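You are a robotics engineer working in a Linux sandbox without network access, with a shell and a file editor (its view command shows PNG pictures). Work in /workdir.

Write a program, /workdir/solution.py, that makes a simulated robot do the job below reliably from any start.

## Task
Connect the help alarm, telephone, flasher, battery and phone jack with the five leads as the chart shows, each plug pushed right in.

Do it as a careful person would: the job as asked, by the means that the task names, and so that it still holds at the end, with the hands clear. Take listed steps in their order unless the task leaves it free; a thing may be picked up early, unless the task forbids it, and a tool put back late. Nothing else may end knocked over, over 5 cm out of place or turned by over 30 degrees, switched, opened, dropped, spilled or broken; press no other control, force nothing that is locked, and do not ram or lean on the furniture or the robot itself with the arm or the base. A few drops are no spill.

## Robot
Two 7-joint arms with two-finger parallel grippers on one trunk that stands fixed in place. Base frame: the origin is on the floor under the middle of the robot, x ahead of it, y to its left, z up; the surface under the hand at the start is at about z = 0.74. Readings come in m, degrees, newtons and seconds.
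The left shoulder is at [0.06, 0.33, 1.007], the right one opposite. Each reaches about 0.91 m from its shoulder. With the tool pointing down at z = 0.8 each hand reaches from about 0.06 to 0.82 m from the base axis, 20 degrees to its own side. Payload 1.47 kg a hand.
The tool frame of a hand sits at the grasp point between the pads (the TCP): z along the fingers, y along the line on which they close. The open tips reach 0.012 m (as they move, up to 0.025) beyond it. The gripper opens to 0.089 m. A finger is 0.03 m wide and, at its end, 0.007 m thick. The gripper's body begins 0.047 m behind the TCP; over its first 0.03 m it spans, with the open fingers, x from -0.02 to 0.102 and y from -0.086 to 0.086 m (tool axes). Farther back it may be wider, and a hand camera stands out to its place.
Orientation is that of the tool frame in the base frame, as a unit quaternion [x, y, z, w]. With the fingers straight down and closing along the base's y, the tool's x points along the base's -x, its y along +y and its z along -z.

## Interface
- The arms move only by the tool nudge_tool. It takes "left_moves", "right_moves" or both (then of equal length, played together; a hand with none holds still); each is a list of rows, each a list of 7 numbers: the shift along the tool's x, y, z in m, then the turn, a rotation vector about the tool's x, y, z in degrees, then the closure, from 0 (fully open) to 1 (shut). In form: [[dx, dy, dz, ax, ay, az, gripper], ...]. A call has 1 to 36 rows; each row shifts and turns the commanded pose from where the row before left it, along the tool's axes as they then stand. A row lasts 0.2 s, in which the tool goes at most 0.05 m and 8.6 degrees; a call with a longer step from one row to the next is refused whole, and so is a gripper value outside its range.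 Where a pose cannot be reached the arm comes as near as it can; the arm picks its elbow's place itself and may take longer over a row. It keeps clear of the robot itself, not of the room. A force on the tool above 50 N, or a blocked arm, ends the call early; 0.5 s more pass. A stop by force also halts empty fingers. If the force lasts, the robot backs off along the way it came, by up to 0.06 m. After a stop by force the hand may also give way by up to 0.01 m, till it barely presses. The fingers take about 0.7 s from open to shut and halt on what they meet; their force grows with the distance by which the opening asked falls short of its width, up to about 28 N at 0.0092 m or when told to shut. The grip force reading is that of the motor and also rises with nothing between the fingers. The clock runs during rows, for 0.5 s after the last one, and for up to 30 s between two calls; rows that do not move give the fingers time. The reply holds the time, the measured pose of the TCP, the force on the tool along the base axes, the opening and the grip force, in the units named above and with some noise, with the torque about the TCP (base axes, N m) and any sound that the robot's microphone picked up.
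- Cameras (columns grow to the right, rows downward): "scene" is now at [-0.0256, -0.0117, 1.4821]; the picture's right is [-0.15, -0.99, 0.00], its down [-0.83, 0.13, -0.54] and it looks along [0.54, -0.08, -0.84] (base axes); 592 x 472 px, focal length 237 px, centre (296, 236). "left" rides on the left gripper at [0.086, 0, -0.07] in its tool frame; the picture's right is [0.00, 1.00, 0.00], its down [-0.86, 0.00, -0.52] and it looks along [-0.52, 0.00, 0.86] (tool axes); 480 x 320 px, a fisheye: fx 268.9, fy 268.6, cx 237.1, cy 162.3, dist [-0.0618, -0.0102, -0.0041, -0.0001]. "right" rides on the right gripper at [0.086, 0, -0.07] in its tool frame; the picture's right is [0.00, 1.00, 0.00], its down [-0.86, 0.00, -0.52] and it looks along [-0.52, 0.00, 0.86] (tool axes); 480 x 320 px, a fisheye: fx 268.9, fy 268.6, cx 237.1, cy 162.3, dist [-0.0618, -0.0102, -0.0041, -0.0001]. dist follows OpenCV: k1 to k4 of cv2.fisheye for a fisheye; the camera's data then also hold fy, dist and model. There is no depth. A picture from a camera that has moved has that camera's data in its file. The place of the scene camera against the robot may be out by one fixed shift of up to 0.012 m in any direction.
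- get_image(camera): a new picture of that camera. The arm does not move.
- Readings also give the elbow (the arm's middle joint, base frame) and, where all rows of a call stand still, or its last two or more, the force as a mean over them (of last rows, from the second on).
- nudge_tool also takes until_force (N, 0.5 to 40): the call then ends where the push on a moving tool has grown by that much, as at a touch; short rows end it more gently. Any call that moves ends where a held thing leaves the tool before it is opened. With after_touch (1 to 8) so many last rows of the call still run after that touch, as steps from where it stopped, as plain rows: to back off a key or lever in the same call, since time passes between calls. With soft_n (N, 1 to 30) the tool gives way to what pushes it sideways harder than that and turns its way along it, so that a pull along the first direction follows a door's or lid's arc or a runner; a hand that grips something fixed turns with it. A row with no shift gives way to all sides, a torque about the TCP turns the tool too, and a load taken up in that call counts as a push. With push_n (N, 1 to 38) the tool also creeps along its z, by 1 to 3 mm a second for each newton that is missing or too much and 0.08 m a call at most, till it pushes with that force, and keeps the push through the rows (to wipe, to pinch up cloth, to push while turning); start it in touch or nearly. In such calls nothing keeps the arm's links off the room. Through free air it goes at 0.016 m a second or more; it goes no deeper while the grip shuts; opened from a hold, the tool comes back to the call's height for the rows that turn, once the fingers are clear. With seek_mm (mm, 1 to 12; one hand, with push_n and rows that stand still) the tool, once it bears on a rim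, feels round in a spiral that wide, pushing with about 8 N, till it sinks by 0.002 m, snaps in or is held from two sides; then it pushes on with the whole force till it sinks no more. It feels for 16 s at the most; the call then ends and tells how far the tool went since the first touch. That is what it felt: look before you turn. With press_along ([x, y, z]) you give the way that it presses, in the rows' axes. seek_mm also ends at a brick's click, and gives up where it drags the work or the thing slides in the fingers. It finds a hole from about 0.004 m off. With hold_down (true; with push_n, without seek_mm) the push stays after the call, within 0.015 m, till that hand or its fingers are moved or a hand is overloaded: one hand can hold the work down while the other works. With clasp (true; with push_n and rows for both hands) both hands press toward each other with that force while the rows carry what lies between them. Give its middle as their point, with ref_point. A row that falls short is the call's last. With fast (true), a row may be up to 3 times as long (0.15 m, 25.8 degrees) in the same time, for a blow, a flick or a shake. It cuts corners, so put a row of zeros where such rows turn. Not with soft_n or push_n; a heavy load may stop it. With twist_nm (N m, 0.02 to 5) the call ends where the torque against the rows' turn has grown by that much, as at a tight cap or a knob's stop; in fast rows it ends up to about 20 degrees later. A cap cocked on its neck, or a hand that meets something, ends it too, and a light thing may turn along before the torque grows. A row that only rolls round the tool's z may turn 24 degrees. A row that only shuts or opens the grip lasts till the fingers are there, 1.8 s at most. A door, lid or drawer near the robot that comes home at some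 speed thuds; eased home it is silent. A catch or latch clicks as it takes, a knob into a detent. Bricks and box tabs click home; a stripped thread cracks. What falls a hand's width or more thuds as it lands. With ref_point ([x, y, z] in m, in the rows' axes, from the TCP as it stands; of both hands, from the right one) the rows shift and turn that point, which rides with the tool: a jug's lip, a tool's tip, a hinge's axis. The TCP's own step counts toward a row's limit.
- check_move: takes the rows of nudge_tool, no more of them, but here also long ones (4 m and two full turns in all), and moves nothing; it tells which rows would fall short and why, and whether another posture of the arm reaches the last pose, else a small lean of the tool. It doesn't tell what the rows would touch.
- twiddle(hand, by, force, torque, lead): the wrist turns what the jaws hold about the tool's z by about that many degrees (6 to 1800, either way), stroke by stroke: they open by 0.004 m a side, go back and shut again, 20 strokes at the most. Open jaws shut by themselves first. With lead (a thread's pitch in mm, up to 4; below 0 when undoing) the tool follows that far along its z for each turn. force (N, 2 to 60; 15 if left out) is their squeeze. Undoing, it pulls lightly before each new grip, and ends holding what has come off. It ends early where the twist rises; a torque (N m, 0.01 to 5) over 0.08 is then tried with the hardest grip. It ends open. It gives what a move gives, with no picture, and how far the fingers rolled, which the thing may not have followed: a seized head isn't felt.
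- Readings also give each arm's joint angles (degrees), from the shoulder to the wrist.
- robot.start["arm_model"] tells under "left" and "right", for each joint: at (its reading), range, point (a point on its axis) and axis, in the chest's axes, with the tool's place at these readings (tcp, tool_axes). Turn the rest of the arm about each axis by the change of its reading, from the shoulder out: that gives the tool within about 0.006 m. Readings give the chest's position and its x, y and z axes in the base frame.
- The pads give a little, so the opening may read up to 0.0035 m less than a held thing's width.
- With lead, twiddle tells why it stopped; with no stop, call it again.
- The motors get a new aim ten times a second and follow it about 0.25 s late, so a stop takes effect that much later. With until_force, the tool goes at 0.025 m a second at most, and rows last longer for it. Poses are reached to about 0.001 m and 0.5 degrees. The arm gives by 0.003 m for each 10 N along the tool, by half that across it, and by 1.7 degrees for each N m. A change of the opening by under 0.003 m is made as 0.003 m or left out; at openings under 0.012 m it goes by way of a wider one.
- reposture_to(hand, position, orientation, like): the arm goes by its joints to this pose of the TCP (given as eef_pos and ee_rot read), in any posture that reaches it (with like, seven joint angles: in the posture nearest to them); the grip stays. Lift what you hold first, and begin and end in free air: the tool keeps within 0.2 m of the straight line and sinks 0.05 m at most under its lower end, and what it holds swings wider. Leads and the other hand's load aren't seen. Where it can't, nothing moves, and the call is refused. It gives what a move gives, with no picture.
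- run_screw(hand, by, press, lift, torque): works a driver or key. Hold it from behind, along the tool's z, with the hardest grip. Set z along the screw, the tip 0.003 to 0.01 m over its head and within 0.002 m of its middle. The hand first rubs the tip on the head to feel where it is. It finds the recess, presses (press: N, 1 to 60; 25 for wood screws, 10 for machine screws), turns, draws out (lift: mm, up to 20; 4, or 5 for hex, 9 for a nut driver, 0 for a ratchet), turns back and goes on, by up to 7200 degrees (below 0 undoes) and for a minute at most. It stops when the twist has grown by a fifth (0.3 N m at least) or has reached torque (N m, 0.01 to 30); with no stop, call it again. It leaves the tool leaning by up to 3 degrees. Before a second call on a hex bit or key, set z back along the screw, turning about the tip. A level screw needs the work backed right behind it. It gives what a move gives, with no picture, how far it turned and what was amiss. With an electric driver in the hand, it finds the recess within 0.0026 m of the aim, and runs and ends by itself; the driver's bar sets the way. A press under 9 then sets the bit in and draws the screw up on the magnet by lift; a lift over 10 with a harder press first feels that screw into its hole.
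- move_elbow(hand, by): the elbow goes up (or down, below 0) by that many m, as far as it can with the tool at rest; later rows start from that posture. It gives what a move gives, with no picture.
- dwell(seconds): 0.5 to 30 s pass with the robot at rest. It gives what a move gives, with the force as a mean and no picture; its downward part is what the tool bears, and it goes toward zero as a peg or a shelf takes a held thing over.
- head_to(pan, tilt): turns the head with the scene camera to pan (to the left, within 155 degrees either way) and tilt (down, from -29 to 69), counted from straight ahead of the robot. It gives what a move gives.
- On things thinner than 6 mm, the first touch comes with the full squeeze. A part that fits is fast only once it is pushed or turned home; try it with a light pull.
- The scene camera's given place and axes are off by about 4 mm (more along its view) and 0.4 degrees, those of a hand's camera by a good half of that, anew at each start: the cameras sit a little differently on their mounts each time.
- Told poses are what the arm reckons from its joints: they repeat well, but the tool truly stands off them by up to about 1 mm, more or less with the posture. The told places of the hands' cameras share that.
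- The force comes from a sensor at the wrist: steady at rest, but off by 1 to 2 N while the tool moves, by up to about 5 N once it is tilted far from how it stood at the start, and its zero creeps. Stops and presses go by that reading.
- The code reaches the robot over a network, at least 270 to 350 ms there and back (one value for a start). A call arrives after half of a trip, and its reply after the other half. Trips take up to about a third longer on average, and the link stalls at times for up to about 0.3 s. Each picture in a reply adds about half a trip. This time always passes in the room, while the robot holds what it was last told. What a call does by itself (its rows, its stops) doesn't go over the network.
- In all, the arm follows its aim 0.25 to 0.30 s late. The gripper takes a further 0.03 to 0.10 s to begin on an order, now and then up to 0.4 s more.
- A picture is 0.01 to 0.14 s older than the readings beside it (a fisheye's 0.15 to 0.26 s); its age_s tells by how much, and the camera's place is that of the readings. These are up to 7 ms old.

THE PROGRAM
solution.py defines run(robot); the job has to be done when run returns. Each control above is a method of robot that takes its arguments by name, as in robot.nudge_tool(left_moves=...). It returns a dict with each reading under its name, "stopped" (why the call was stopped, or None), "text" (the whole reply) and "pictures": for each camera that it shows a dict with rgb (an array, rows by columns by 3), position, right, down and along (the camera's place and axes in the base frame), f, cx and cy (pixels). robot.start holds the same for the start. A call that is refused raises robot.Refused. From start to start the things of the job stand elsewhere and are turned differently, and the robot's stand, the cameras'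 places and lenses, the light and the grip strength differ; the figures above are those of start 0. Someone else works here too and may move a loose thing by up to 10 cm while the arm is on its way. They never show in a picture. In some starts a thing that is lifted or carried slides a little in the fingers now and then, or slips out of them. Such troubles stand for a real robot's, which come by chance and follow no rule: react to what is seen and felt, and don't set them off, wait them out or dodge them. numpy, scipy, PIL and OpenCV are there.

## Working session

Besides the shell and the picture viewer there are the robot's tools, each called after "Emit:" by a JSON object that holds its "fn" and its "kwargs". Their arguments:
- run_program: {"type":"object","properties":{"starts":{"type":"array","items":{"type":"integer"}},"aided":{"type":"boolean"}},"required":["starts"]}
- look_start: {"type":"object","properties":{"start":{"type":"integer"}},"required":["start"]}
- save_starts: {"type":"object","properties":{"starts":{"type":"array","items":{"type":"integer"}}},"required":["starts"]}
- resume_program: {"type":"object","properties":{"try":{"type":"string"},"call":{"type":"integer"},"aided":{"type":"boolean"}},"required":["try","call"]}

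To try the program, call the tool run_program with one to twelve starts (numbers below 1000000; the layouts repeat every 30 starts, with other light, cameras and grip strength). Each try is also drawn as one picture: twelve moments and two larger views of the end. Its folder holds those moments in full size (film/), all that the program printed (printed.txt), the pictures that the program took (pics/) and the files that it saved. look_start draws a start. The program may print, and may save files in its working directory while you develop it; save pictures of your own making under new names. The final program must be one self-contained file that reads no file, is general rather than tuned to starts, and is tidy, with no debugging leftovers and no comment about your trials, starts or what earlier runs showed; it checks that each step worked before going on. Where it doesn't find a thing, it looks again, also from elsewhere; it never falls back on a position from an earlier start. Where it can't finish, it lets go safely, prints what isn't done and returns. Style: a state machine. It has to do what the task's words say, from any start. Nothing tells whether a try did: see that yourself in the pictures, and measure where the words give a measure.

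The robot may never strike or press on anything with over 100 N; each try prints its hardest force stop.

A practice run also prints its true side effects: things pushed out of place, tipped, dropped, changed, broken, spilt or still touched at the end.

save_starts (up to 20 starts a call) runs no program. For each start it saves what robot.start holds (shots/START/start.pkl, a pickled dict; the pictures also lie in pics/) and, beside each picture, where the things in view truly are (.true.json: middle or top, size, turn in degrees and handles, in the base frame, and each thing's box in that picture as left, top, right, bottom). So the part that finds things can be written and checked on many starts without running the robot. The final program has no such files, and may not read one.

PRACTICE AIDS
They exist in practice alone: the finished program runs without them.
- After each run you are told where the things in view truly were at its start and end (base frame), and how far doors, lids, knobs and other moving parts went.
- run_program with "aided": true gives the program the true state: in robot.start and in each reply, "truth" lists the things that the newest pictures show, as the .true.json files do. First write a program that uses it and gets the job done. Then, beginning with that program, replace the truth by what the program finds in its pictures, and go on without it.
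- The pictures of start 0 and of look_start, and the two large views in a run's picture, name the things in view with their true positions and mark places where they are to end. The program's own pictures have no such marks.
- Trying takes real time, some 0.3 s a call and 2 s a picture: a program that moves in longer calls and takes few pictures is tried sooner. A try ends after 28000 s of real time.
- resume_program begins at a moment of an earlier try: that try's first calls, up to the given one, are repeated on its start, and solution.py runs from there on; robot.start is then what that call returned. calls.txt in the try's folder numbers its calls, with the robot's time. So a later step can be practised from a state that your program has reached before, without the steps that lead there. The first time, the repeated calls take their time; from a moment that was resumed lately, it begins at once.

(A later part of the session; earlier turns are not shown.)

```bash
cd /workdir && cat src/e_job.py
```

```text
# --------------------------------------------------------------------------- the job

PLAIN_FACE = 2.9        # scores from which a face, a plug and a socket's hole count as found
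PLAIN_PLUG = 0.62
PLAIN_HOLE = 0.45
GUARD = 4.0             # N at which a move near the things is stopped
TRIES = 14              # setbacks and detours after which a lead is given up

# Where the hands look from: forward and to the side of the row's middle, and the height.
VIEWPOINTS = [(-0.17, 0.19, 0.26), (-0.22, 0.29, 0.26), (-0.12, 0.13, 0.24), (-0.27, 0.16, 0.28)]
# Where the nose is tried (left, up) after it has met the socket's rim so many times.
SEARCH = np.array([(0, 0), (0, 1.5), (0, -1.5), (1.5, 0), (-1.5, 0)]) / 1000


class State(Enum):
    SURVEY = auto()     # find the devices and the loose plugs, and check the seated ones
    CHOOSE = auto()     # the next plug, its hand and its way
    HOVER = auto()      # look at the plug from close by
    PICK = auto()
    CARRY = auto()
    LAY = auto()        # put the plug down at a better place
    ALIGN = auto()      # sight the socket through the fingers
    PUSH = auto()       # one short step into the socket
    HOLD = auto()       # the other hand holds the device down
    BACK_OFF = auto()   # the nose has missed the hole
    REGRIP = auto()     # the plug is stuck part of the way in
    SEAT = auto()       # it has snapped in; push it against its stop
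    RELEASE = auto()
    RECOVER = auto()    # after a setback: put down what is held and clear the hands
    FINISH = auto()


@dataclass
class Task:
    """One plug's move: into the socket at one end of its lead, or first to a resting place."""
    colour: str
    end: tuple
    plug: np.ndarray
    rest: np.ndarray
    arm: Arm
    grip: Grip
    joints: np.ndarray
    cost: float
    held: bool = False
    raised: float = 0.0             # how much higher than planned the hand took the plug
    profile: np.ndarray = None      # how the plug then looked between the fingers
    mouth: Pose = None              # the hand's pose with the nose at the socket's mouth
    zero: np.ndarray = None         # the force reading before the nose touches
    peak: float = 0.0               # the hardest push before the snap
    misses: int = 0
    regrips: int = 0
    helped: bool = False

    @property
    def kind(self):
        return kind_of(self.colour)


class Job:
    def __init__(self, robot):
        self.rig = Rig(robot)
        self.row = np.array([0.63, 0.0, 0.0])       # the middle of the devices' fronts; straight ahead at first
        self.faces, self.plugs, self.views = {}, {}, []
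        self.pushed = set()                         # the sockets into which a plug has been pushed
        self.home = set()                           # those in which it is still seen
        self.doubtful = set()                       # those in which it was not heard to snap in
        self.tries = Counter()                      # for each lead, and for each hand and grip used on it
        self.task = self.helper = self.hemmed = None

    def run(self):
        state = State.SURVEY
        while state is not None:
            try:
                state = getattr(self, state.name.lower())()
            except Setback as setback:
                print(f"{state.name}: {setback}")
                self.count_try()
                if state is State.FINISH:
                    break
                state = State.RECOVER if self.tries[None] < TRIES else State.FINISH
        self.report()

    def count_try(self):
        task = self.task
        self.tries.update([task.colour, (task.colour, task.arm), (task.colour, task.grip)] if task else [None])

    def open_ends(self, colour):
        return [end for end in CHART[colour] if end not in self.home]

    def taken(self, name):
        return [label for device, label in self.home if device == name]

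    def hanging(self, colour):
        """The other leads whose cords hang from sockets."""
        return [other for other in CHART if other != colour and len(self.open_ends(other)) < 2]

    def leads_to_do(self):
        """The leads that are not done or given up; one that is half done comes first."""
        leads = [colour for colour in CHART if self.open_ends(colour) and self.tries[colour] < TRIES]
        return sorted(leads, key=lambda colour: (self.tries[colour] // 7, len(self.open_ends(colour))))

    # ---- SURVEY

    def survey(self):
        self.task, self.hemmed, self.views, lost = None, None, [], list(DEVICES)
        for viewpoint in VIEWPOINTS:
            fronts, overhead = self.look_round(*viewpoint)
            self.views += fronts + overhead
            for name in DEVICES:
                if name in lost and self.locate_device(name, fronts):
                    lost.remove(name)
                for view in fronts if name not in lost else []:
                    view.hide(device_box(name, self.faces[name]))
            if not lost:
                self.row = row_of(self.faces)
                self.home = {end for end in self.pushed if filled(self.views, self.faces[end[0]], socket_of(end)) > 0.45}
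                note("gone" if self.home != self.pushed else "face", self.pushed - self.home)
                self.locate_plugs()
                if all(len(self.plugs[c]) == len(self.open_ends(c)) for c in self.leads_to_do()[:1]):
                    break
        if lost:
            raise Setback(f"the {lost[0]} was not found")
        return State.CHOOSE

    def look_round(self, forward, side, height):
        """Both hands look at the devices' fronts and then straight down at the table."""
        poses = {}
        for arm in self.rig.in_turn():
            own = [tool_pose(spot(self.row, forward, arm.side * side, height), self.row[2], pitch) for pitch in (20, 0)]
            arm.rise()
            arm.aim_fingers(FULL_OPENING)
            if not (arm.can_follow(own) and np.linalg.norm(arm.pose.position - own[0].position) < 0.05):
                joints, cost = arm.chain.plan(own)
                if np.isinf(cost):
                    continue
                arm.enter(own[0], joints)
            poses[arm] = own
        views = [], []
        for turn in range(2 if poses else 0):
            self.rig.play({arm: arm.rows([own[turn]]) + [arm.still()] * 3 for arm, own in poses.items()})
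            views[turn].extend(arm.look(calibrate=not self.home and turn == 0) for arm in poses)
        return views

    def locate_device(self, name, views):
        """Fit a device where it last stood, or else search for it; says whether its place is known."""
        def best(finds):
            return max(finds, key=lambda find: find[1], default=(None, 0))

        taken, known = self.taken(name), name in self.faces
        face, score = best(rated_face(view, name, self.faces[name], taken) for view in views if known)
        note("face", name, face, score)
        if score < PLAIN_FACE and known and DEVICES[name].friction == FIXED:
            return True
        if score < PLAIN_FACE:
            found = best(find_face(view, name, taken) for view in views)
            note("face", name, *found)
            if found[1] >= PLAIN_FACE:
                face, score = found
            elif score < 0.85 * PLAIN_FACE:
                return False
        self.faces[name] = face
        return True

    def mask(self, view):
        """Leave the devices and the plugs in them out of a view."""
        for name, face in self.faces.items():
            view.hide(device_box(name, face, 0.002))
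        for end in self.home:
            side = socket_of(end).side
            view.hide(box(self.faces[end[0]], [-0.036, 0], [side - 0.009, side + 0.009], [0.028, 0.044]))
        return view

    def locate_plugs(self):
        finds = [(pose, score, colour) for view in map(self.mask, self.views) for colour in CHART
                 if self.open_ends(colour) for pose, score in spot_plugs(view, colour, self.hanging(colour))]
        finds = [find for find in apart(finds) if find[1] >= PLAIN_PLUG]
        note("plugs", finds)
        self.plugs = {colour: [pose for pose, _, own in finds if own == colour][:len(self.open_ends(colour))]
                      for colour in CHART}

    # ---- CHOOSE

    def choose(self):
        for colour in self.leads_to_do():
            self.task = self.next_move(colour)
            if self.task:
                return State.HOVER
            print(f"CHOOSE: no way is seen for the {colour} lead")
            self.tries[colour] += 4
        return State.SURVEY if self.leads_to_do() else State.FINISH

    def next_move(self, colour):
        """The best move for a lead: its left plug belongs in its left socket, so that it gets no loop."""
        ends = sorted(self.open_ends(colour), key=lambda end: local(self.row, self.socket_place(end))[1])
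        plugs = sorted(self.plugs[colour], key=lambda plug: local(self.row, plug)[1])
        pairs = list(zip(plugs, ends)) if len(plugs) == len(ends) else [(p, e) for p in plugs for e in ends]
        pairs.sort(key=lambda pair: np.linalg.norm(pair[0][:2] - self.socket_place(pair[1])[:2]))
        firm = sorted(FIRM_GRIPS, key=lambda grip: self.tries[colour, grip] // 3)
        for plug, end in pairs:
            hemmed = plug is self.hemmed
            task = None if hemmed else self.plan_move(colour, end, plug, None, firm)
            task = task or self.plan_relay(colour, end, plug, ([] if hemmed else firm) + LIGHT_GRIPS[:1])
            if task:
                return task
        return None

    def socket_place(self, end):
        return spot(self.faces[end[0]], 0, socket_of(end).side, SOCKET_AXIS)

    def may_need_helper(self, end):
        """A round plug cannot bear down on a loose device, so the left hand may have to."""
        return DEVICES[end[0]].friction != FIXED and not socket_of(end).kind.keyed

    def goal_pose(self, end, rest, grip, gap=STAND_OFF):
        return socket_pose(self.faces[end[0]], socket_of(end), grip, gap) if rest is None else grasp_pose(rest, grip)

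    def whole_route(self, colour, end, plug, rest, grip):
        """The hand's way down to a plug and on to its goal, if it keeps off the devices."""
        start = grasp_pose(plug, grip)
        way = carry_route(start, self.goal_pose(end, rest, grip), self.faces, nose_reach(colour, grip))
        if way and clear_of_devices([start], self.faces, margin=0.003):
            return [start, *way, self.goal_pose(end, rest, grip, -0.01)]
        return None

    def plan_move(self, colour, end, plug, rest, grips):
        """The easiest way to take a plug to its socket or to a resting place, if there is one."""
        arms = [self.rig.right] if rest is None and self.may_need_helper(end) else self.rig.arms
        for grip in grips:
            route = self.whole_route(colour, end, plug, rest, grip)
            if route:
                tasks = [Task(colour, end, plug, rest, arm, grip, *arm.chain.plan([at_height(route[0], ENTRY), *route]))
                         for arm in arms]
                side = local(self.row, route[-1].position)[1]
                task = min(tasks, key=lambda task: task.cost - 4 * task.arm.side * side + self.tries[colour, task.arm] // 3)
                if np.isfinite(task.cost):
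                    return task
        return None

    def resting_places(self, colour, end, plug):
        """Places within a lead's reach: first bare ones near the plug and its socket, not across its mate."""
        face, side = self.faces[end[0]], socket_of(end).side
        moves = lattice(span(-0.25, -0.07, 0.02), side + span(-0.20, 0.20, 0.02), [-28, 0, 28])
        rests = np.column_stack([place(face, moves)[:, :2], face[2] + moves[:, 2]])
        bare = bareness(self.views, rests)
        cost = np.linalg.norm(rests[:, :2] - plug[:2], axis=1) + np.hypot(moves[:, 0], moves[:, 1] - side) * 1.3 \
            + np.abs(moves[:, 2]) * 0.002 + 8 * np.maximum(0.99 - bare, 0)
        usable = (bare > 0.85) & (np.abs(local(self.row, rests)[:, 1]) < 0.42)
        (other,) = set(CHART[colour]) - {end}
        way = np.sign(local(self.faces[other[0]], self.socket_place(end))[1] - socket_of(other).side)
        mates = [self.socket_place(other)] if other in self.home else \
            [mate for mate in self.plugs[colour] if np.linalg.norm(mate[:2] - plug[:2]) > 0.02]
        for mate in mates:
            across = way * (local(self.row, rests)[:, 1] - local(self.row, mate)[1])
            cost += 0.3 * (across < 0.03)
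            usable &= np.linalg.norm(rests[:, :2] - mate[:2], axis=1) < 0.29
        return rests[usable][np.argsort(cost[usable])]

    def plan_relay(self, colour, end, plug, grips):
        """A move to a bare place from which the plug can be taken to its socket in one go."""
        for rest in self.resting_places(colour, end, plug)[self.tries[colour]:][:150]:
            onward = self.plan_move(colour, end, rest, None, FIRM_GRIPS[:1])
            leeway = onward and all(self.plan_move(colour, end, rest + (0, 0, turn), None, FIRM_GRIPS)
                                    for turn in (-7, 7))
            task = leeway and self.plan_move(colour, end, plug, rest, grips)
            if task:
                return task
        return None

    # ---- HOVER, PICK, CARRY, LAY

    def make_room(self, arm, points):
        """Take the other hand aside if it is near any of the points."""
        other = self.rig.other(arm)
        needed = max(other.side * local(self.row, point)[1] for point in points) + 0.25
        if other.side * local(self.row, other.pose.position)[1] < needed - 0.01:
            for forward in (-0.17, -0.12, -0.22):
                pose = tool_pose(spot(self.row, forward, other.side * min(needed, 0.40), 0.28), self.row[2], 0)
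                joints, cost = other.chain.plan([pose])
                if np.isfinite(cost):
                    return other.enter(pose, joints)

    def hover(self):
        task, arm, hanging = self.task, self.task.arm, self.hanging(self.task.colour)
        grasp = grasp_pose(task.plug, task.grip)
        self.make_room(arm, [grasp.position, self.goal_pose(task.end, task.rest, task.grip).position])
        arm.enter(at_height(grasp, ENTRY), task.joints)
        arm.aim_fingers(task.grip.opening)
        arm.go(at_height(grasp, OVER - 0.02))
        for _ in range(3):
            arm.go(shifted(grasp_pose(task.plug, task.grip), LOOK_RISE * UP), until_force=GUARD)
            view = self.mask(arm.look())
            finds = [pose for pose, score in spot_plugs(view, task.colour, hanging)
                     if score >= PLAIN_PLUG - 0.1 and np.linalg.norm(pose[:2] - task.plug[:2]) < 0.025
                     and abs(wrap(pose[2] - task.plug[2])) < 30]
            if not finds:
                raise Setback(f"the {task.colour} plug is no longer where it was seen")
            change = finds[0] - task.plug
            task.plug[:] = finds[0]
            note("hover", change, clutter(view, task.plug, task.grip, hanging))
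            if np.linalg.norm(change[:2]) < 0.008 and abs(wrap(change[2])) < 10:
                break
        if task.grip not in FIRM_GRIPS:
            self.find_light_hold(view, hanging)
        elif clutter(view, task.plug, task.grip, hanging) > 0.022 + 0.0012 * self.tries[task.colour] ** 2:
            self.hemmed = task.plug
            return State.CHOOSE
        return State.PICK

    def find_light_hold(self, view, hanging):
        """Settle on the part of the plug or its cord that is least hemmed in."""
        task = self.task
        holds = [(task.plug, grip) for grip in LIGHT_GRIPS] \
            + [(along_cord(view, task.colour, task.plug, 0.006 - grip.along), grip) for grip in CORD_GRIPS]
        holds.sort(key=lambda hold: clutter(view, *hold, hanging) + 0.7 * abs(hold[1].along)
                   + 0.06 * self.tries[task.colour, hold[1]])
        note("holds", [(hold[1].along, clutter(view, *hold, hanging)) for hold in holds])
        for plug, grip in holds:
            route = self.whole_route(task.colour, task.end, plug, task.rest, grip)
            if route and task.arm.can_follow(route):
                task.plug, task.grip = plug, grip
                task.arm.aim_fingers(grip.opening)
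                task.arm.go(shifted(route[0], LOOK_RISE * UP), step=0.015)
                return
        raise Setback(f"the {task.colour} plug is out of reach")

    def pick(self):
        task, arm = self.task, self.task.arm
        grasp = grasp_pose(task.plug, task.grip)
        arm.go(shifted(grasp, 0.015 * UP), until_force=GUARD + 1)
        arm.move(grasp, step=0.0025, until_force=GUARD)
        task.raised = arm.pose.position[2] - grasp.position[2]
        if task.raised > 0.002:
            raise Setback(f"something lies beside the {task.colour} plug")
        arm.set_fingers(0)
        self.check_grip()
        task.held, task.profile = True, held_profile(arm.look(), held_points(arm.pose, task.grip))
        return State.CARRY

    def check_grip(self):
        task, opening = self.task, self.task.arm.opening
        if task.grip in FIRM_GRIPS:
            right = abs(opening - task.kind.width) < 0.0012
        else:
            right = 0.0012 < opening < 0.024
        if not right:
            task.held &= opening > 0.0012
            raise Setback(f"the fingers do not hold the {task.colour} plug alone ({opening:.4f} m)")

    def carry(self):
        task, arm = self.task, self.task.arm
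        arm.nudge(0.008 * UP, step=0.008)
        if task.grip not in FIRM_GRIPS:
            arm.nudge(-0.035 * ahead(task.plug[2]), until_force=GUARD + 2)
        goal = shifted(self.goal_pose(task.end, task.rest, task.grip), task.raised * UP)
        route = carry_route(arm.pose, goal, self.faces, nose_reach(task.colour, task.grip))
        if route is None:
            raise Setback("there is no way past the devices")
        arm.go(*(route if task.rest is None else route[:-1]), until_force=GUARD + 2)
        self.check_grip()
        return State.ALIGN if task.rest is None else State.LAY

    def lay(self):
        self.put_down()
        self.count_try()
        return State.SURVEY

    def put_down(self):
        task, arm = self.task, self.task.arm
        down = at_height(arm.pose, grasp_pose(task.plug, task.grip).position[2] + task.raised + 0.001)
        if not arm.move(shifted(down, 0.012 * UP), until_force=GUARD)["stopped"]:
            arm.move(down, step=0.0025, until_force=GUARD - 1)
        self.let_go()

    def let_go(self):
        arm = self.task.arm
        arm.set_fingers(arm.opening + 0.011)
        self.task.held = False
        arm.nudge(0.06 * UP, step=0.02)

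    # ---- ALIGN, PUSH, HOLD, BACK_OFF, REGRIP, SEAT, RELEASE

    def sighting_pose(self, gap=STAND_OFF):
        task = self.task
        left, up = SEARCH[task.misses]
        return shifted(self.goal_pose(task.end, None, task.grip, gap),
                       left * leftward(self.faces[task.end[0]][2]) + (up + task.raised + 0.0004) * UP)

    def align(self):
        task, arm, name = self.task, self.task.arm, self.task.end[0]
        for _ in range(4):
            view = arm.look()
            face, score = sight_socket(view, name, task.end[1], self.faces[name], self.taken(name))
            note("align", face - self.faces[name], score, slide(task.profile, held_profile(view, held_points(arm.pose, task.grip))))
            if score < PLAIN_HOLE:
                raise Setback(f"{task.end[1]} of the {name} is no longer where it was seen")
            self.faces[name] = face
            if np.linalg.norm(self.sighting_pose().position - arm.pose.position) < 0.004:
                break
            arm.go(self.sighting_pose(), until_force=GUARD)
        self.check_grip()
        steps, gain = slide(task.profile, held_profile(view, held_points(arm.pose, task.grip)))
        if abs(steps) >= 3 and gain > 0.07 and self.tries[task.colour] < TRIES / 2:
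            raise Setback(f"the {task.colour} plug has slid in the fingers")
        task.mouth, task.zero, task.peak = self.sighting_pose(task.kind.nose), arm.force, 0.0
        arm.go(self.sighting_pose(task.kind.nose + 0.003), step=0.006)
        self.rig.snapped = False
        return State.PUSH

    def socket_axes(self):
        yaw = self.faces[self.task.end[0]][2]
        return np.array([ahead(yaw), leftward(yaw), UP])

    def load(self):
        """How hard the plug is pushed in, is pushed to the left by its socket, and bears down."""
        return self.socket_axes() @ (self.task.arm.force - self.task.zero) * (-1, 1, 1)

    def offset(self):
        """How far the nose is past the socket's mouth, to the left of it and over it."""
        return self.socket_axes() @ (self.task.arm.pose.position - self.task.mouth.position)

    def step_in(self):
        """Push a little further, giving way sideways and bearing down so that the device does not slide."""
        task, (push, side, down), offset = self.task, self.load(), self.offset()
        note("push", *(1000 * offset), push, side, down, self.rig.snapped)
        if offset[0] < 0 and push < 1:
            return task.arm.press(((0.002, 0, 0) - offset) @ self.socket_axes(), step=0.002)
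        wanted = push + (11 if offset[0] > task.kind.nose + 0.004 else 6) - friction_at(task.end)
        most = 0 if self.helper or offset[0] < 0.002 or push < 2.5 else 21 if task.kind.keyed else 5
        step = (0.002 if offset[0] < 0.003 or push > 30 else 0.003, 0.00015 * side,
                np.clip(0.00035 * (down - np.clip(wanted, 0, most)), -0.0025, 0.001))
        return task.arm.press(step @ self.socket_axes())

    def push(self):
        task, (push, _, down), (depth, _, height) = self.task, self.load(), self.offset()
        if self.rig.snapped:
            return State.SEAT
        task.peak = max(task.peak, push)
        if (depth < 0.002 and push > 7) or height < -0.003 or (depth > 0.009 and task.peak < 1.5):
            return State.BACK_OFF
        sliding = push > friction_at(task.end) + down - 1 or depth > task.kind.nose + 0.003
        if sliding and depth > 0.004 and self.may_need_helper(task.end) and not task.helped:
            return State.HOLD
        if (push < 34 + 2 * task.regrips and depth < task.kind.nose + 0.011 and self.step_in()) or self.rig.snapped:
            return State.PUSH
        return State.REGRIP if depth > 0.006 else State.BACK_OFF

    def hold(self):
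        name, self.task.helped = self.task.end[0], True
        for route in press_routes(self.faces[name], DEVICES[name], socket_of(self.task.end)):
            joints, cost = self.rig.left.chain.plan(route)
            with suppress(Setback):
                if np.isfinite(cost) and self.press_down(name, route, joints):
                    return State.PUSH
            self.lift_helper()
        print(f"HOLD: the left hand found no hold on the {name}")
        return State.PUSH

    def press_down(self, name, route, joints):
        """The left hand's finger tips press straight down on a device, and draw it a little towards the plug."""
        self.rig.left.enter(route[0], joints)
        self.helper = helper = self.rig.left
        helper.aim_fingers(0)
        helper.go(route[1], shifted(route[2], 0.005 * UP), step=0.025)
        zero = helper.force
        wanted = min(23, 38 - friction_at(self.task.end)) * UP + 4 * ahead(self.faces[name][2])
        helper.press(-0.008 * UP, step=0.0014)
        for _ in range(6):
            missing = wanted - (helper.force - zero)
            note("hold", helper.force - zero, 1000 * (helper.pose.position - route[2].position), 1000 * helper.strain)
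            if np.linalg.norm(missing) < 4 or np.linalg.norm(helper.pose.position - route[2].position) > 0.012:
                break
            if not helper.press(-0.8 * helper.give(missing), step=0.005):
                break
        return (helper.force - zero)[2] > 0.7 * wanted[2]

    def lift_helper(self):
        if self.helper:
            helper, self.helper = self.helper, None
            helper.relax()
            over = shifted(helper.pose, 0.05 * UP)
            helper.move(over, at_height(shifted(over, -0.09 * over.axes[:, 2]), ENTRY))

    def back_off(self):
        task, (depth, _, _) = self.task, self.offset()
        note("push", *(1000 * self.offset()), *self.load(), False)
        task.arm.relax()
        task.arm.nudge(-(STAND_OFF - task.kind.nose + depth) * self.socket_axes()[0], step=0.006)
        if depth > 0.005 or task.misses + 1 == len(SEARCH):
            raise Setback(f"the {task.colour} plug did not find its socket")
        task.misses += 1
        return State.ALIGN

    def regrip(self):
        """Let the plug set itself straight in the socket, and take it anew."""
        task, arm, inward = self.task, self.task.arm, self.socket_axes()[0]
        note("push", *(1000 * self.offset()), *self.load(), False)
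        arm.relax()
        task.regrips += 1
        if task.regrips == 3:
            self.doubtful.add(task.end)
            return State.RELEASE
        arm.set_fingers(arm.opening + 0.008)
        task.held = False
        arm.move(at_height(shifted(arm.pose, -0.002 * inward), task.mouth.position[2]))
        task.mouth, task.zero = shifted(arm.pose, -(task.kind.nose - 0.003) * inward), arm.force
        arm.set_fingers(0)
        self.check_grip()
        return State.PUSH

    def seat(self):
        for _ in range(3):
            depth = self.offset()[0]
            strong = self.step_in()
            if not strong or self.offset()[0] < depth + 0.0007 or self.load()[0] > self.task.peak + 4:
                break
        note("push", *(1000 * self.offset()), *self.load(), True)
        self.task.arm.relax()
        return State.RELEASE

    def release(self):
        self.let_go()
        self.lift_helper()
        self.pushed.add(self.task.end)
        self.home.add(self.task.end)
        print(f"the {self.task.colour} plug is in {self.task.end[1]} of the {self.task.end[0]}")
        return State.SURVEY

    # ---- RECOVER, FINISH

    def recover(self):
        task = self.task
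        self.lift_helper()
        if task and task.held:
            task.held = False
            for rest in [*self.resting_places(task.colour, task.end, task.plug)[:60], task.plug]:
                goal = grasp_pose(rest, task.grip)
                route = carry_route(task.arm.pose, goal, self.faces, nose_reach(task.colour, task.grip))
                if route and task.arm.can_follow(route):
                    task.arm.move(*route[:-1], until_force=GUARD + 3)
                    break
            self.put_down()
        elif task and task.arm.pose.position[2] < TABLE + 0.08:
            self.let_go()
        elif not task:
            for arm in self.rig.in_turn():
                arm.retire()
        return State.SURVEY

    def finish(self):
        for arm in self.rig.arms:
            arm.rise()

    def report(self):
        for colour, ends in CHART.items():
            for end in ends:
                if end not in self.home:
                    print(f"not done: the {colour} lead is not in {end[1]} of the {end[0]}")
                elif end in self.doubtful:
                    print(f"in doubt: the {colour} plug did not snap into {end[1]} of the {end[0]}")


def run(robot):
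    Job(robot).run()
```

```bash
cd /workdir && cat src/z_debug.py build.sh nt.py lg.py tr.py pic.py off.py; ls runs | tail -12
```

```text
# ---- DEBUG
import pickle as _pk, time as _tm, traceback as _tb
np.set_printoptions(suppress=True, precision=4, linewidth=220)
_LOG, _NOTES = [], open("notes.txt", "w")
def _fmt(x):
    if isinstance(x, (float, np.floating)): return "%.2f" % x if abs(x) > 0.1 else "%.4f" % x
    if isinstance(x, (list, tuple)): return "[" + " ".join(map(_fmt, x)) + "]"
    return str(x)
def note(*a):
    _NOTES.write("  %d " % len(_LOG) + " ".join(map(_fmt, a)) + "\n"); _NOTES.flush()
_print = print
def print(*a):
    note("PRINT", *a)
    if " plug is in " not in a[0]: _print(len(_LOG), a[0][:70])
class _Robot:
    def __init__(s, r): s.r, s.start, s.Refused = r, r.start, r.Refused; _LOG.append(("start", {}, r.start))
    def __getattr__(s, n):
        def f(**k):
            try: r = getattr(s.r, n)(**k)
            except s.Refused as e:
                _LOG.append((n, k, {"refused": str(e)})); raise
            _LOG.append((n, k, r))
            if r.get("stopped") or r.get("heard"): note("!", n, r.get("stopped"), r.get("heard"))
            return r
        return f
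_STATES = []
def _wrap(name):
    g = getattr(Job, name)
    def f(self):
        t = self.task
        snap = dict(faces={k: v.copy() for k, v in self.faces.items()}, home=set(self.home), row=self.row.copy(),
                    mounts={a.name: a.mount for a in self.rig.arms},
                    task=t and dict(colour=t.colour, end=t.end, plug=t.plug.copy(), rest=t.rest, arm=t.arm.name, grip=tuple(t.grip), misses=t.misses))
        if name == "push" and _STATES[-1][0] == "push": return g(self)
        _STATES.append((name, len(_LOG), snap))
        _NOTES.write("%s call %d t %.0f real %.0f %s\n" % (name.upper(), len(_LOG), self.rig.readings["t"], _tm.time() - _T0,
                     "" if name != "hover" else " ".join(map(_fmt, (t.colour, t.end, t.arm.name, t.plug, t.rest, tuple(t.grip), t.cost, np.degrees(t.joints).round())))))
        if LIMIT and len(self.home) >= LIMIT and name == "survey": return None
        return g(self)
    setattr(Job, name, f)
for _s in State: _wrap(_s.name.lower())
_T0 = _tm.time()
def run(robot):
    job = None
    try:
        job = Job(_Robot(robot)); job.run()
    except Exception:
        _print(_tb.format_exc()[-900:]); note(_tb.format_exc())
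    finally:
        _pk.dump(dict(log=_LOG, states=_STATES), open("log.pkl", "wb"))
        _print("home", len(job.home), "calls", len(_LOG), "real %.0f" % (_tm.time() - _T0))
#!/bin/bash
# build.sh [LIMIT] : debug build ; build.sh final
cd /workdir
if [ "$1" = final ]; then cat src/[a-e]_*.py | grep -v '^ *note(' > solution.py
else cat src/[a-e]_*.py src/z_debug.py > solution.py; echo "LIMIT = ${1:-0}" >> solution.py; fi
python3 -m py_compile solution.py && wc -l solution.py
import sys,glob,re
def show(run,start,a=0,b=10**9,skip=('face','plugs')):
    f=glob.glob(f'/workdir/runs/{int(run):03d}_start{start}*')[0]+'/notes.txt'
    last=None;pushes=[]
    def flush():
        if pushes:
            print('    push',' | '.join(pushes)); pushes.clear()
    for l in open(f):
        l=l.rstrip()
        m=re.match(r'\s+(\d+) (\S+)',l); k=re.match(r'(\w+) call (\d+)',l)
        i=int(m.group(1)) if m else int(k.group(2)) if k else a
        if not a<=i<=b: continue
        if m and m.group(2) in skip: continue
        if m and m.group(2)=='push':
            v=l.split()[2:]; pushes.append('%.1f:%.0f,%.0f,%.0f%s'%(float(v[0]),float(v[3]),float(v[4]),float(v[5]),'*' if v[6]=='True' else '')); continue
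        if m and m.group(2)=='!' and 'snap' in l and 'None' in l: continue
        if k and k.group(1) in('CHOOSE','CARRY','PUSH','RELEASE','PICK','ALIGN','SEAT'): continue
        flush(); print(re.sub(r"stopped in row (\d+) \((\w)\w+ hand\): the force on the tool (changed|passed its limit at \d+).*",r"[row \1 \2 \3]",l)[:230])
    flush()
if __name__=='__main__':
    A=sys.argv; show(A[1],A[2],int(A[3]) if len(A)>3 else 0,int(A[4]) if len(A)>4 else 10**9,() if len(A)>5 else ('face','plugs','hole'))
import pickle,glob,sys,numpy as np
np.set_printoptions(suppress=True,precision=4,linewidth=200)
def load(run,start):
    d=pickle.load(open(glob.glob(f'/workdir/runs/{int(run):03d}_start{start}*')[0]+'/log.pkl','rb')); return d['log'],d['states']
def show(L,a,b,hs=('left','right')):
    for i in range(a,min(b,len(L))):
        n,k,r=L[i]
        if 't' not in r or 'left_eef_pos' not in r: print(i,n,k if n=='get_image' else r.get('refused')); continue
        print(i,n[:6],'t',r['t'],{x:y for x,y in k.items() if 'moves' not in x and x not in('position','orientation','like','press_along')},*[f"{h[0]} {r[h+'_eef_pos']} F {r.get(h+'_mean force',r[h+'_contact_force'])} w {r[h+'_width']}" for h in hs],(r['stopped'] or '')[:70],r.get('heard',''))
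if __name__=='__main__':
    L,S=load(*sys.argv[1:3]); show(L,int(sys.argv[3]),int(sys.argv[4]),sys.argv[5:] or ('left','right'))
from lg import *
exec(open('src/a_head.py').read())
def show_truth(L,idx,pat):
    for i in idx:
        T=[t for t in L[i][2].get('truth',[]) if any(p in t['name'] for p in pat)]
        print(i,L[i][0][:5],' ; '.join('%s %s %.1f'%(t['name'][:12],np.round(t['centre'],4),t['yaw']) for t in T))
if __name__=='__main__':
    L,S=load(*sys.argv[1:3]); show_truth(L,eval(sys.argv[3]),sys.argv[4:])
from lg import *
import cv2
def grid(items,out='v/a.png',cols=3,scale=1):
    ims=[]
    for L,i in items:
        while not L[i][2].get('pictures') or L[i][0]=='start': i-=1
        p=list(L[i][2]['pictures'].values())[0]; im=cv2.cvtColor(p['rgb'],cv2.COLOR_RGB2BGR)[::-1,::-1].copy(); cv2.putText(im,str(i),(5,20),0,0.7,(0,255,255),2); ims.append(cv2.resize(im,None,fx=scale,fy=scale,interpolation=cv2.INTER_CUBIC))
    while len(ims)%cols: ims.append(ims[0]*0)
    cv2.imwrite(out,np.vstack([np.hstack(ims[i:i+cols]) for i in range(0,len(ims),cols)]))
if __name__=='__main__':
    items=[]
    for a in sys.argv[2:]:
        s,idx=a.split(':'); L,S=load(sys.argv[1],s); items+=[(L,int(i)) for i in idx.split(',')]
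    grid(items,cols=3 if len(items)!=4 else 2)
from lg import *
import cv2,time
def note(*a): pass
for f in ('a_head','b_vision','c_arm','d_geo','e_job'): exec(open(f'/workdir/src/{f}.py').read())
def state_at(S,i): return [x for x in S if x[1]<=i][-1]
def view_at(L,S,i,mask=True):
    n,k,r=L[i]; h=k['camera']; j=i
    while 'left_eef_pos' not in L[j][2]: j-=1
    q=L[j][2]; sn=([x for x in S if x[1]>i] or S[-1:])[0][2]
    v=View(r['pictures'][h],np.array(q[h+'_eef_pos']),sn['mounts'][h],q[h+'_width'])
    if mask:
        J=Job.__new__(Job); J.faces=sn['faces']; J.home=state_at(S,i)[2]['home']; J.mask(v)
    return v
def loose(L,i,colour):
    return [np.array([*t['centre'][:2],t['yaw']+90]) for t in L[i][2].get('truth',[]) if t['name']==colour+' plug' and t['centre'][2]<0.76]
def hanging_at(S,i,colour): return [c for c in CHART if c!=colour and set(CHART[c])&state_at(S,i)[2]['home']]
def images(L,S,state): return [i for i,x in enumerate(L) if x[0]=='get_image' and state_at(S,i)[0]==state]
009_start56
009_start57
009_start58
010_start0
010_start31
010_start34
011_start0
011_start31
011_start34
012_start62
012_start63
012_start65
```

```bash
cd /workdir && python3 nt.py 12 62 200 470 | cut -c1-260
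```

```text
  203 hover [-0.0005 -0.0004  0.1   ] 0.0081
  210 align [-0.0008 -0.0004  0.    ] 0.92 [0 0.0000]
    push -2.1:0,-0,0 | 1.9:0,0,0 | 3.6:1,-0,1 | 5.0:4,-3,1 | 7.4:4,-2,1 | 8.6:8,-4,4 | 10.4:11,-4,6 | 12.8:11,-4,7 | 15.6:11,-3,9 | 17.5:13,-3,10* | 17.6:18,-5,13*
  224 PRINT the blue plug is in PHONE of the help alarm
SURVEY call 224 t 446 real 919
HOVER call 233 t 458 real 937 grey [help alarm LINE] left [ 0.4434  0.1937 41.6   ] None [7 0.0000 0.0010 0.0310] 0.41 [  12.  -15.   11.  133.   -4.   59. -114.]
  237 hover [0.0018 0.0022 1.6   ] 0.16
HOVER call 237 t 472 real 953 grey [help alarm LINE] left [ 0.4452  0.1959 43.2   ] [ 0.4398  0.2543 31.32  ] [0 -0.0250 0.0035 0.0180] 0.0000 [  18.  -14.    5.  131.    1.   63. -115.]
  243 hover [0.0002 0.0001 0.    ] 0.42
  243 holds [[0.0190 0.0083] [-0.0580 0.0443] [0.0020 0.15] [-0.0400 0.29] [-0.0250 0.42]]
  246 ! nudge_tool [row 8 l changed]
  246 PRINT PICK: something lies beside the grey plug
RECOVER call 246 t 491 real 984
SURVEY call 248 t 495 real 995
HOVER call 256 t 508 real 1015 grey [help alarm LINE] left [ 0.4462  0.1961 47.6   ] None [7 0.0000 0.0010 0.0310] 0.41 [  12.  -14.   11.  132.   -5.   60. -108.]
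  260 hover [-0.0001  0.0009 -1.2   ] 0.15
HOVER call 260 t 522 real 1027 grey [help alarm LINE] left [ 0.4461  0.197  46.4   ] [ 0.4008  0.2322 31.32  ] [0 -0.0250 0.0035 0.0180] 0.11 [  20.  -14.    3.  131.    1.   63. -111.]
  266 hover [-0.0004 -0.0001  0.3   ] 0.40
  266 holds [[0.0190 0.0000] [0.0020 0.13] [-0.0580 0.0984] [-0.0400 0.31] [-0.0250 0.40]]
LAY call 274 t 553 real 1104
SURVEY call 278 t 562 real 1127
HOVER call 286 t 575 real 1148 grey [help alarm LINE] left [ 0.3999  0.2291 66.    ] None [7 0.0000 0.0010 0.0310] 0.46 [  9. -23.  11. 139.  -3.  63. -93.]
  290 hover [0.0006 0.003  1.6   ] 0.0022
  297 align [ 0.001  -0.0003  0.    ] 0.96 [0 0.0000]
    push -3.3:0,-0,0 | 2.1:0,0,0 | 3.6:2,0,-1 | 6.4:5,0,1 | 8.0:8,1,6 | 9.5:12,1,10 | 12.6:14,2,12 | 18.7:8,3,9 | 18.7:15,3,16 | 19.1:22,4,22
REGRIP call 308 t 623 real 1260
    push 26.9:9,2,14 | 9.5:0,0,0 | 9.6:6,0,3 | 9.7:15,2,10 | 16.8:7,2,8 | 16.8:16,4,16 | 17.1:24,4,23
REGRIP call 318 t 638 real 1292
    push 24.6:13,1,14 | 9.5:0,-0,0 | 9.7:6,-0,3 | 9.8:15,1,10 | 15.8:11,1,11 | 16.8:16,1,14 | 18.6:17,1,14
BACK_OFF call 328 t 653 real 1325
    push 21.2:18,1,16
  330 PRINT BACK_OFF: the grey plug did not find its socket
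RECOVER call 330 t 657 real 1341
SURVEY call 332 t 661 real 1347
HOVER call 361 t 713 real 1422 grey [help alarm LINE] right [ 0.3991  0.2829 44.8   ] None [7 0.0000 0.0010 0.0310] 0.0004 [  36.   54.   58.   54.  -48.   84. -145.]
  366 hover [-0.0003  0.0002 -0.3   ] 0.0000
  372 ! nudge_tool [row 9 r changed]
  372 PRINT CARRY: the right hand did not get where it was sent ([row 9 r changed]
RECOVER call 372 t 750 real 1487
SURVEY call 377 t 763 real 1521
HOVER call 402 t 802 real 1587 grey [help alarm LINE] right [0.5    0.2148 5.    ] [  0.4433   0.0305 -21.64  ] [0 -0.0250 0.0035 0.0180] 0.0000 [  36.   56.   47.   41.  -37.   92. -120.]
  407 hover [-0.0012  0.0062  2.2   ] 0.0221
  407 holds [[-0.0400 0.0000] [0.0190 0.0165] [-0.0250 0.0221] [0.0020 0.0165] [-0.0580 0.0000]]
  414 ! nudge_tool [row 1 r changed]
  415 ! nudge_tool [row 2 r changed]
  415 PRINT CARRY: the right hand did not get where it was sent ([row 2 r changed]
RECOVER call 415 t 839 real 1665
  416 ! nudge_tool [row 3 r changed]
  417 ! nudge_tool [row 1 r changed]
SURVEY call 419 t 849 real 1714
HOVER call 428 t 860 real 1733 grey [help alarm LINE] right [ 0.4724  0.1536 31.    ] [ 0.4048  0.0057 20.96  ] [0 -0.0250 0.0035 0.0180] 0.0350 [  21.   33.   41.   79.  -21.   76. -148.]
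  433 PRINT HOVER: the grey plug is no longer where it was seen
RECOVER call 433 t 872 real 1747
SURVEY call 433 t 872 real 1747
HOVER call 442 t 883 real 1766 grey [help alarm LINE] right [ 0.4721  0.1565 28.9   ] [ 0.2799  0.1074 20.96  ] [0 -0.0250 0.0035 0.0180] 0.0000 [  14.   39.   56.   78.  -32.   79. -140.]
  447 PRINT HOVER: the grey plug is no longer where it was seen
RECOVER call 447 t 894 real 1779
SURVEY call 447 t 894 real 1779
HOVER call 456 t 906 real 1796 yellow [flasher BELL] left [ 0.3854 -0.2514 11.6   ] None [7 0.0000 0.0010 0.0310] 0.20 [ 50.  42.  26.  59. -24.  81. -96.]
  458 PRINT HOVER: reposture_to was refused: it found no way there; nothing moved
RECOVER call 458 t 910 real 1801
SURVEY call 458 t 910 real 1801
```

```bash
cd /workdir && python3 nt.py 12 65 270 475 | cut -c1-260
```

```text
  276 align [ 0.0019 -0.0018  0.    ] 0.91 [0 0.0000]
    push -3.5:0,-0,-0 | 1.9:1,0,-1 | 3.1:5,2,0 | 6.0:5,2,3 | 7.1:11,4,7 | 8.6:15,5,11 | 12.4:14,4,11 | 16.1:12,3,11 | 16.2:18,4,14 | 22.7:12,3,13 | 22.7:20,5,19
REGRIP call 288 t 585 real 1157
    push 30.4:10,2,14 | 9.1:0,-1,0 | 9.3:7,-0,3 | 10.4:13,3,8 | 13.1:16,4,12 | 18.0:12,2,12 | 18.1:20,4,18
REGRIP call 298 t 601 real 1195
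    push 24.5:14,2,15 | 9.2:1,-1,0 | 9.3:7,0,3 | 9.4:15,3,8 | 16.6:9,2,9 | 16.9:15,4,13 | 18.7:17,4,14
BACK_OFF call 308 t 616 real 1225
    push 21.3:17,4,15
  310 PRINT BACK_OFF: the grey plug did not find its socket
RECOVER call 310 t 620 real 1236
SURVEY call 312 t 625 real 1240
HOVER call 320 t 634 real 1253 grey [help alarm LINE] left [0.6277 0.0925 9.    ] None [7 0.0000 0.0010 0.0310] 0.0000 [  24.   22.    1.   89.   -5.   63. -144.]
  324 hover [-0.0047  0.0146 -4.2   ] 0.0173
  326 hover [ 0.0044 -0.0011  7.2   ] 0.0195
  332 PRINT CARRY: the left hand did not get where it was sent (None)
RECOVER call 332 t 662 real 1311
  333 ! nudge_tool [row 2 l changed]
SURVEY call 337 t 672 real 1340
HOVER call 345 t 682 real 1355 grey [help alarm LINE] left [ 0.5865  0.0966 19.3   ] None [7 0.0000 0.0010 0.0310] 0.0000 [  27.   15.   -1.   98.   -5.   61. -132.]
  349 hover [0.0023 0.0037 5.3   ] 0.0108
  356 align [ 0.0021 -0.0062  0.    ] 0.65 [0 0.0000]
  358 align [-0.0008  0.0024  0.    ] 0.88 [0 0.0000]
    push -3.5:0,0,-1 | 0.9:5,2,1 | 1.3:6,2,0 | 2.2:9,3,2 | 4.6:10,3,4 | 8.8:8,4,7 | 9.1:15,5,10 | 15.6:8,4,10 | 15.8:14,4,11 | 22.3:10,3,11 | 22.3:14,5,15 | 22.5:22,7,20
BACK_OFF call 371 t 728 real 1454
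    push 24.7:20,5,20
  373 PRINT BACK_OFF: the grey plug did not find its socket
RECOVER call 373 t 733 real 1471
SURVEY call 378 t 746 real 1511
HOVER call 387 t 756 real 1527 grey [help alarm LINE] right [ 0.5511  0.1393 32.6   ] None [2 0.0000 0.0010 0.0310] 0.29 [  17.   57.   65.   52.  -51.   91. -150.]
  392 hover [ 0.0001  0.0034 -0.8   ] 0.0000
  399 align [0.0016 0.     0.    ] 0.90 [0 0.0000]
    push -3.3:-0,0,0 | 2.5:0,0,-0 | 3.6:1,0,0 | 5.5:6,-2,2 | 8.6:9,-3,5 | 10.8:11,-2,7 | 13.3:12,-2,9 | 15.9:13,-2,11 | 19.5:13,-1,12 | 23.3:10,1,12
REGRIP call 410 t 808 real 1651
    push 24.3:16,-1,15 | 9.5:-0,1,0 | 9.7:8,-3,3 | 11.6:13,-3,7 | 14.8:14,-2,10 | 19.1:11,1,11 | 20.2:17,-2,15
BACK_OFF call 420 t 824 real 1688
    push 22.4:18,-2,15
  422 PRINT BACK_OFF: the grey plug did not find its socket
RECOVER call 422 t 828 real 1705
SURVEY call 424 t 832 real 1712
HOVER call 433 t 849 real 1738 grey [help alarm LINE] right [ 0.5848  0.092  14.5   ] None [2 0.0000 0.0010 0.0310] 0.0000 [  20.   46.   37.   57.  -27.   83. -144.]
  438 hover [-0.0016  0.0193 -4.8   ] 0.0130
  440 PRINT HOVER: the grey plug is no longer where it was seen
RECOVER call 440 t 869 real 1763
SURVEY call 440 t 869 real 1763
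HOVER call 449 t 887 real 1787 grey [help alarm LINE] right [ 0.5896  0.0928 15.    ] None [13 0.0000 0.0010 0.0310] 0.0000 [  11.   38.   44.   77.  -35.   66. -137.]
  454 PRINT HOVER: the grey plug is no longer where it was seen
RECOVER call 454 t 905 real 1803
SURVEY call 454 t 905 real 1803
HOVER call 463 t 922 real 1828 grey [help alarm LINE] right [0.5899 0.0924 9.7   ] [ 0.5135  0.0054 15.52  ] [0 -0.0250 0.0035 0.0180] 0.0000 [  22.   42.   32.   61.  -21.   82. -140.]
  468 PRINT HOVER: the grey plug is no longer where it was seen
RECOVER call 468 t 940 real 1848
SURVEY call 468 t 940 real 1848
```

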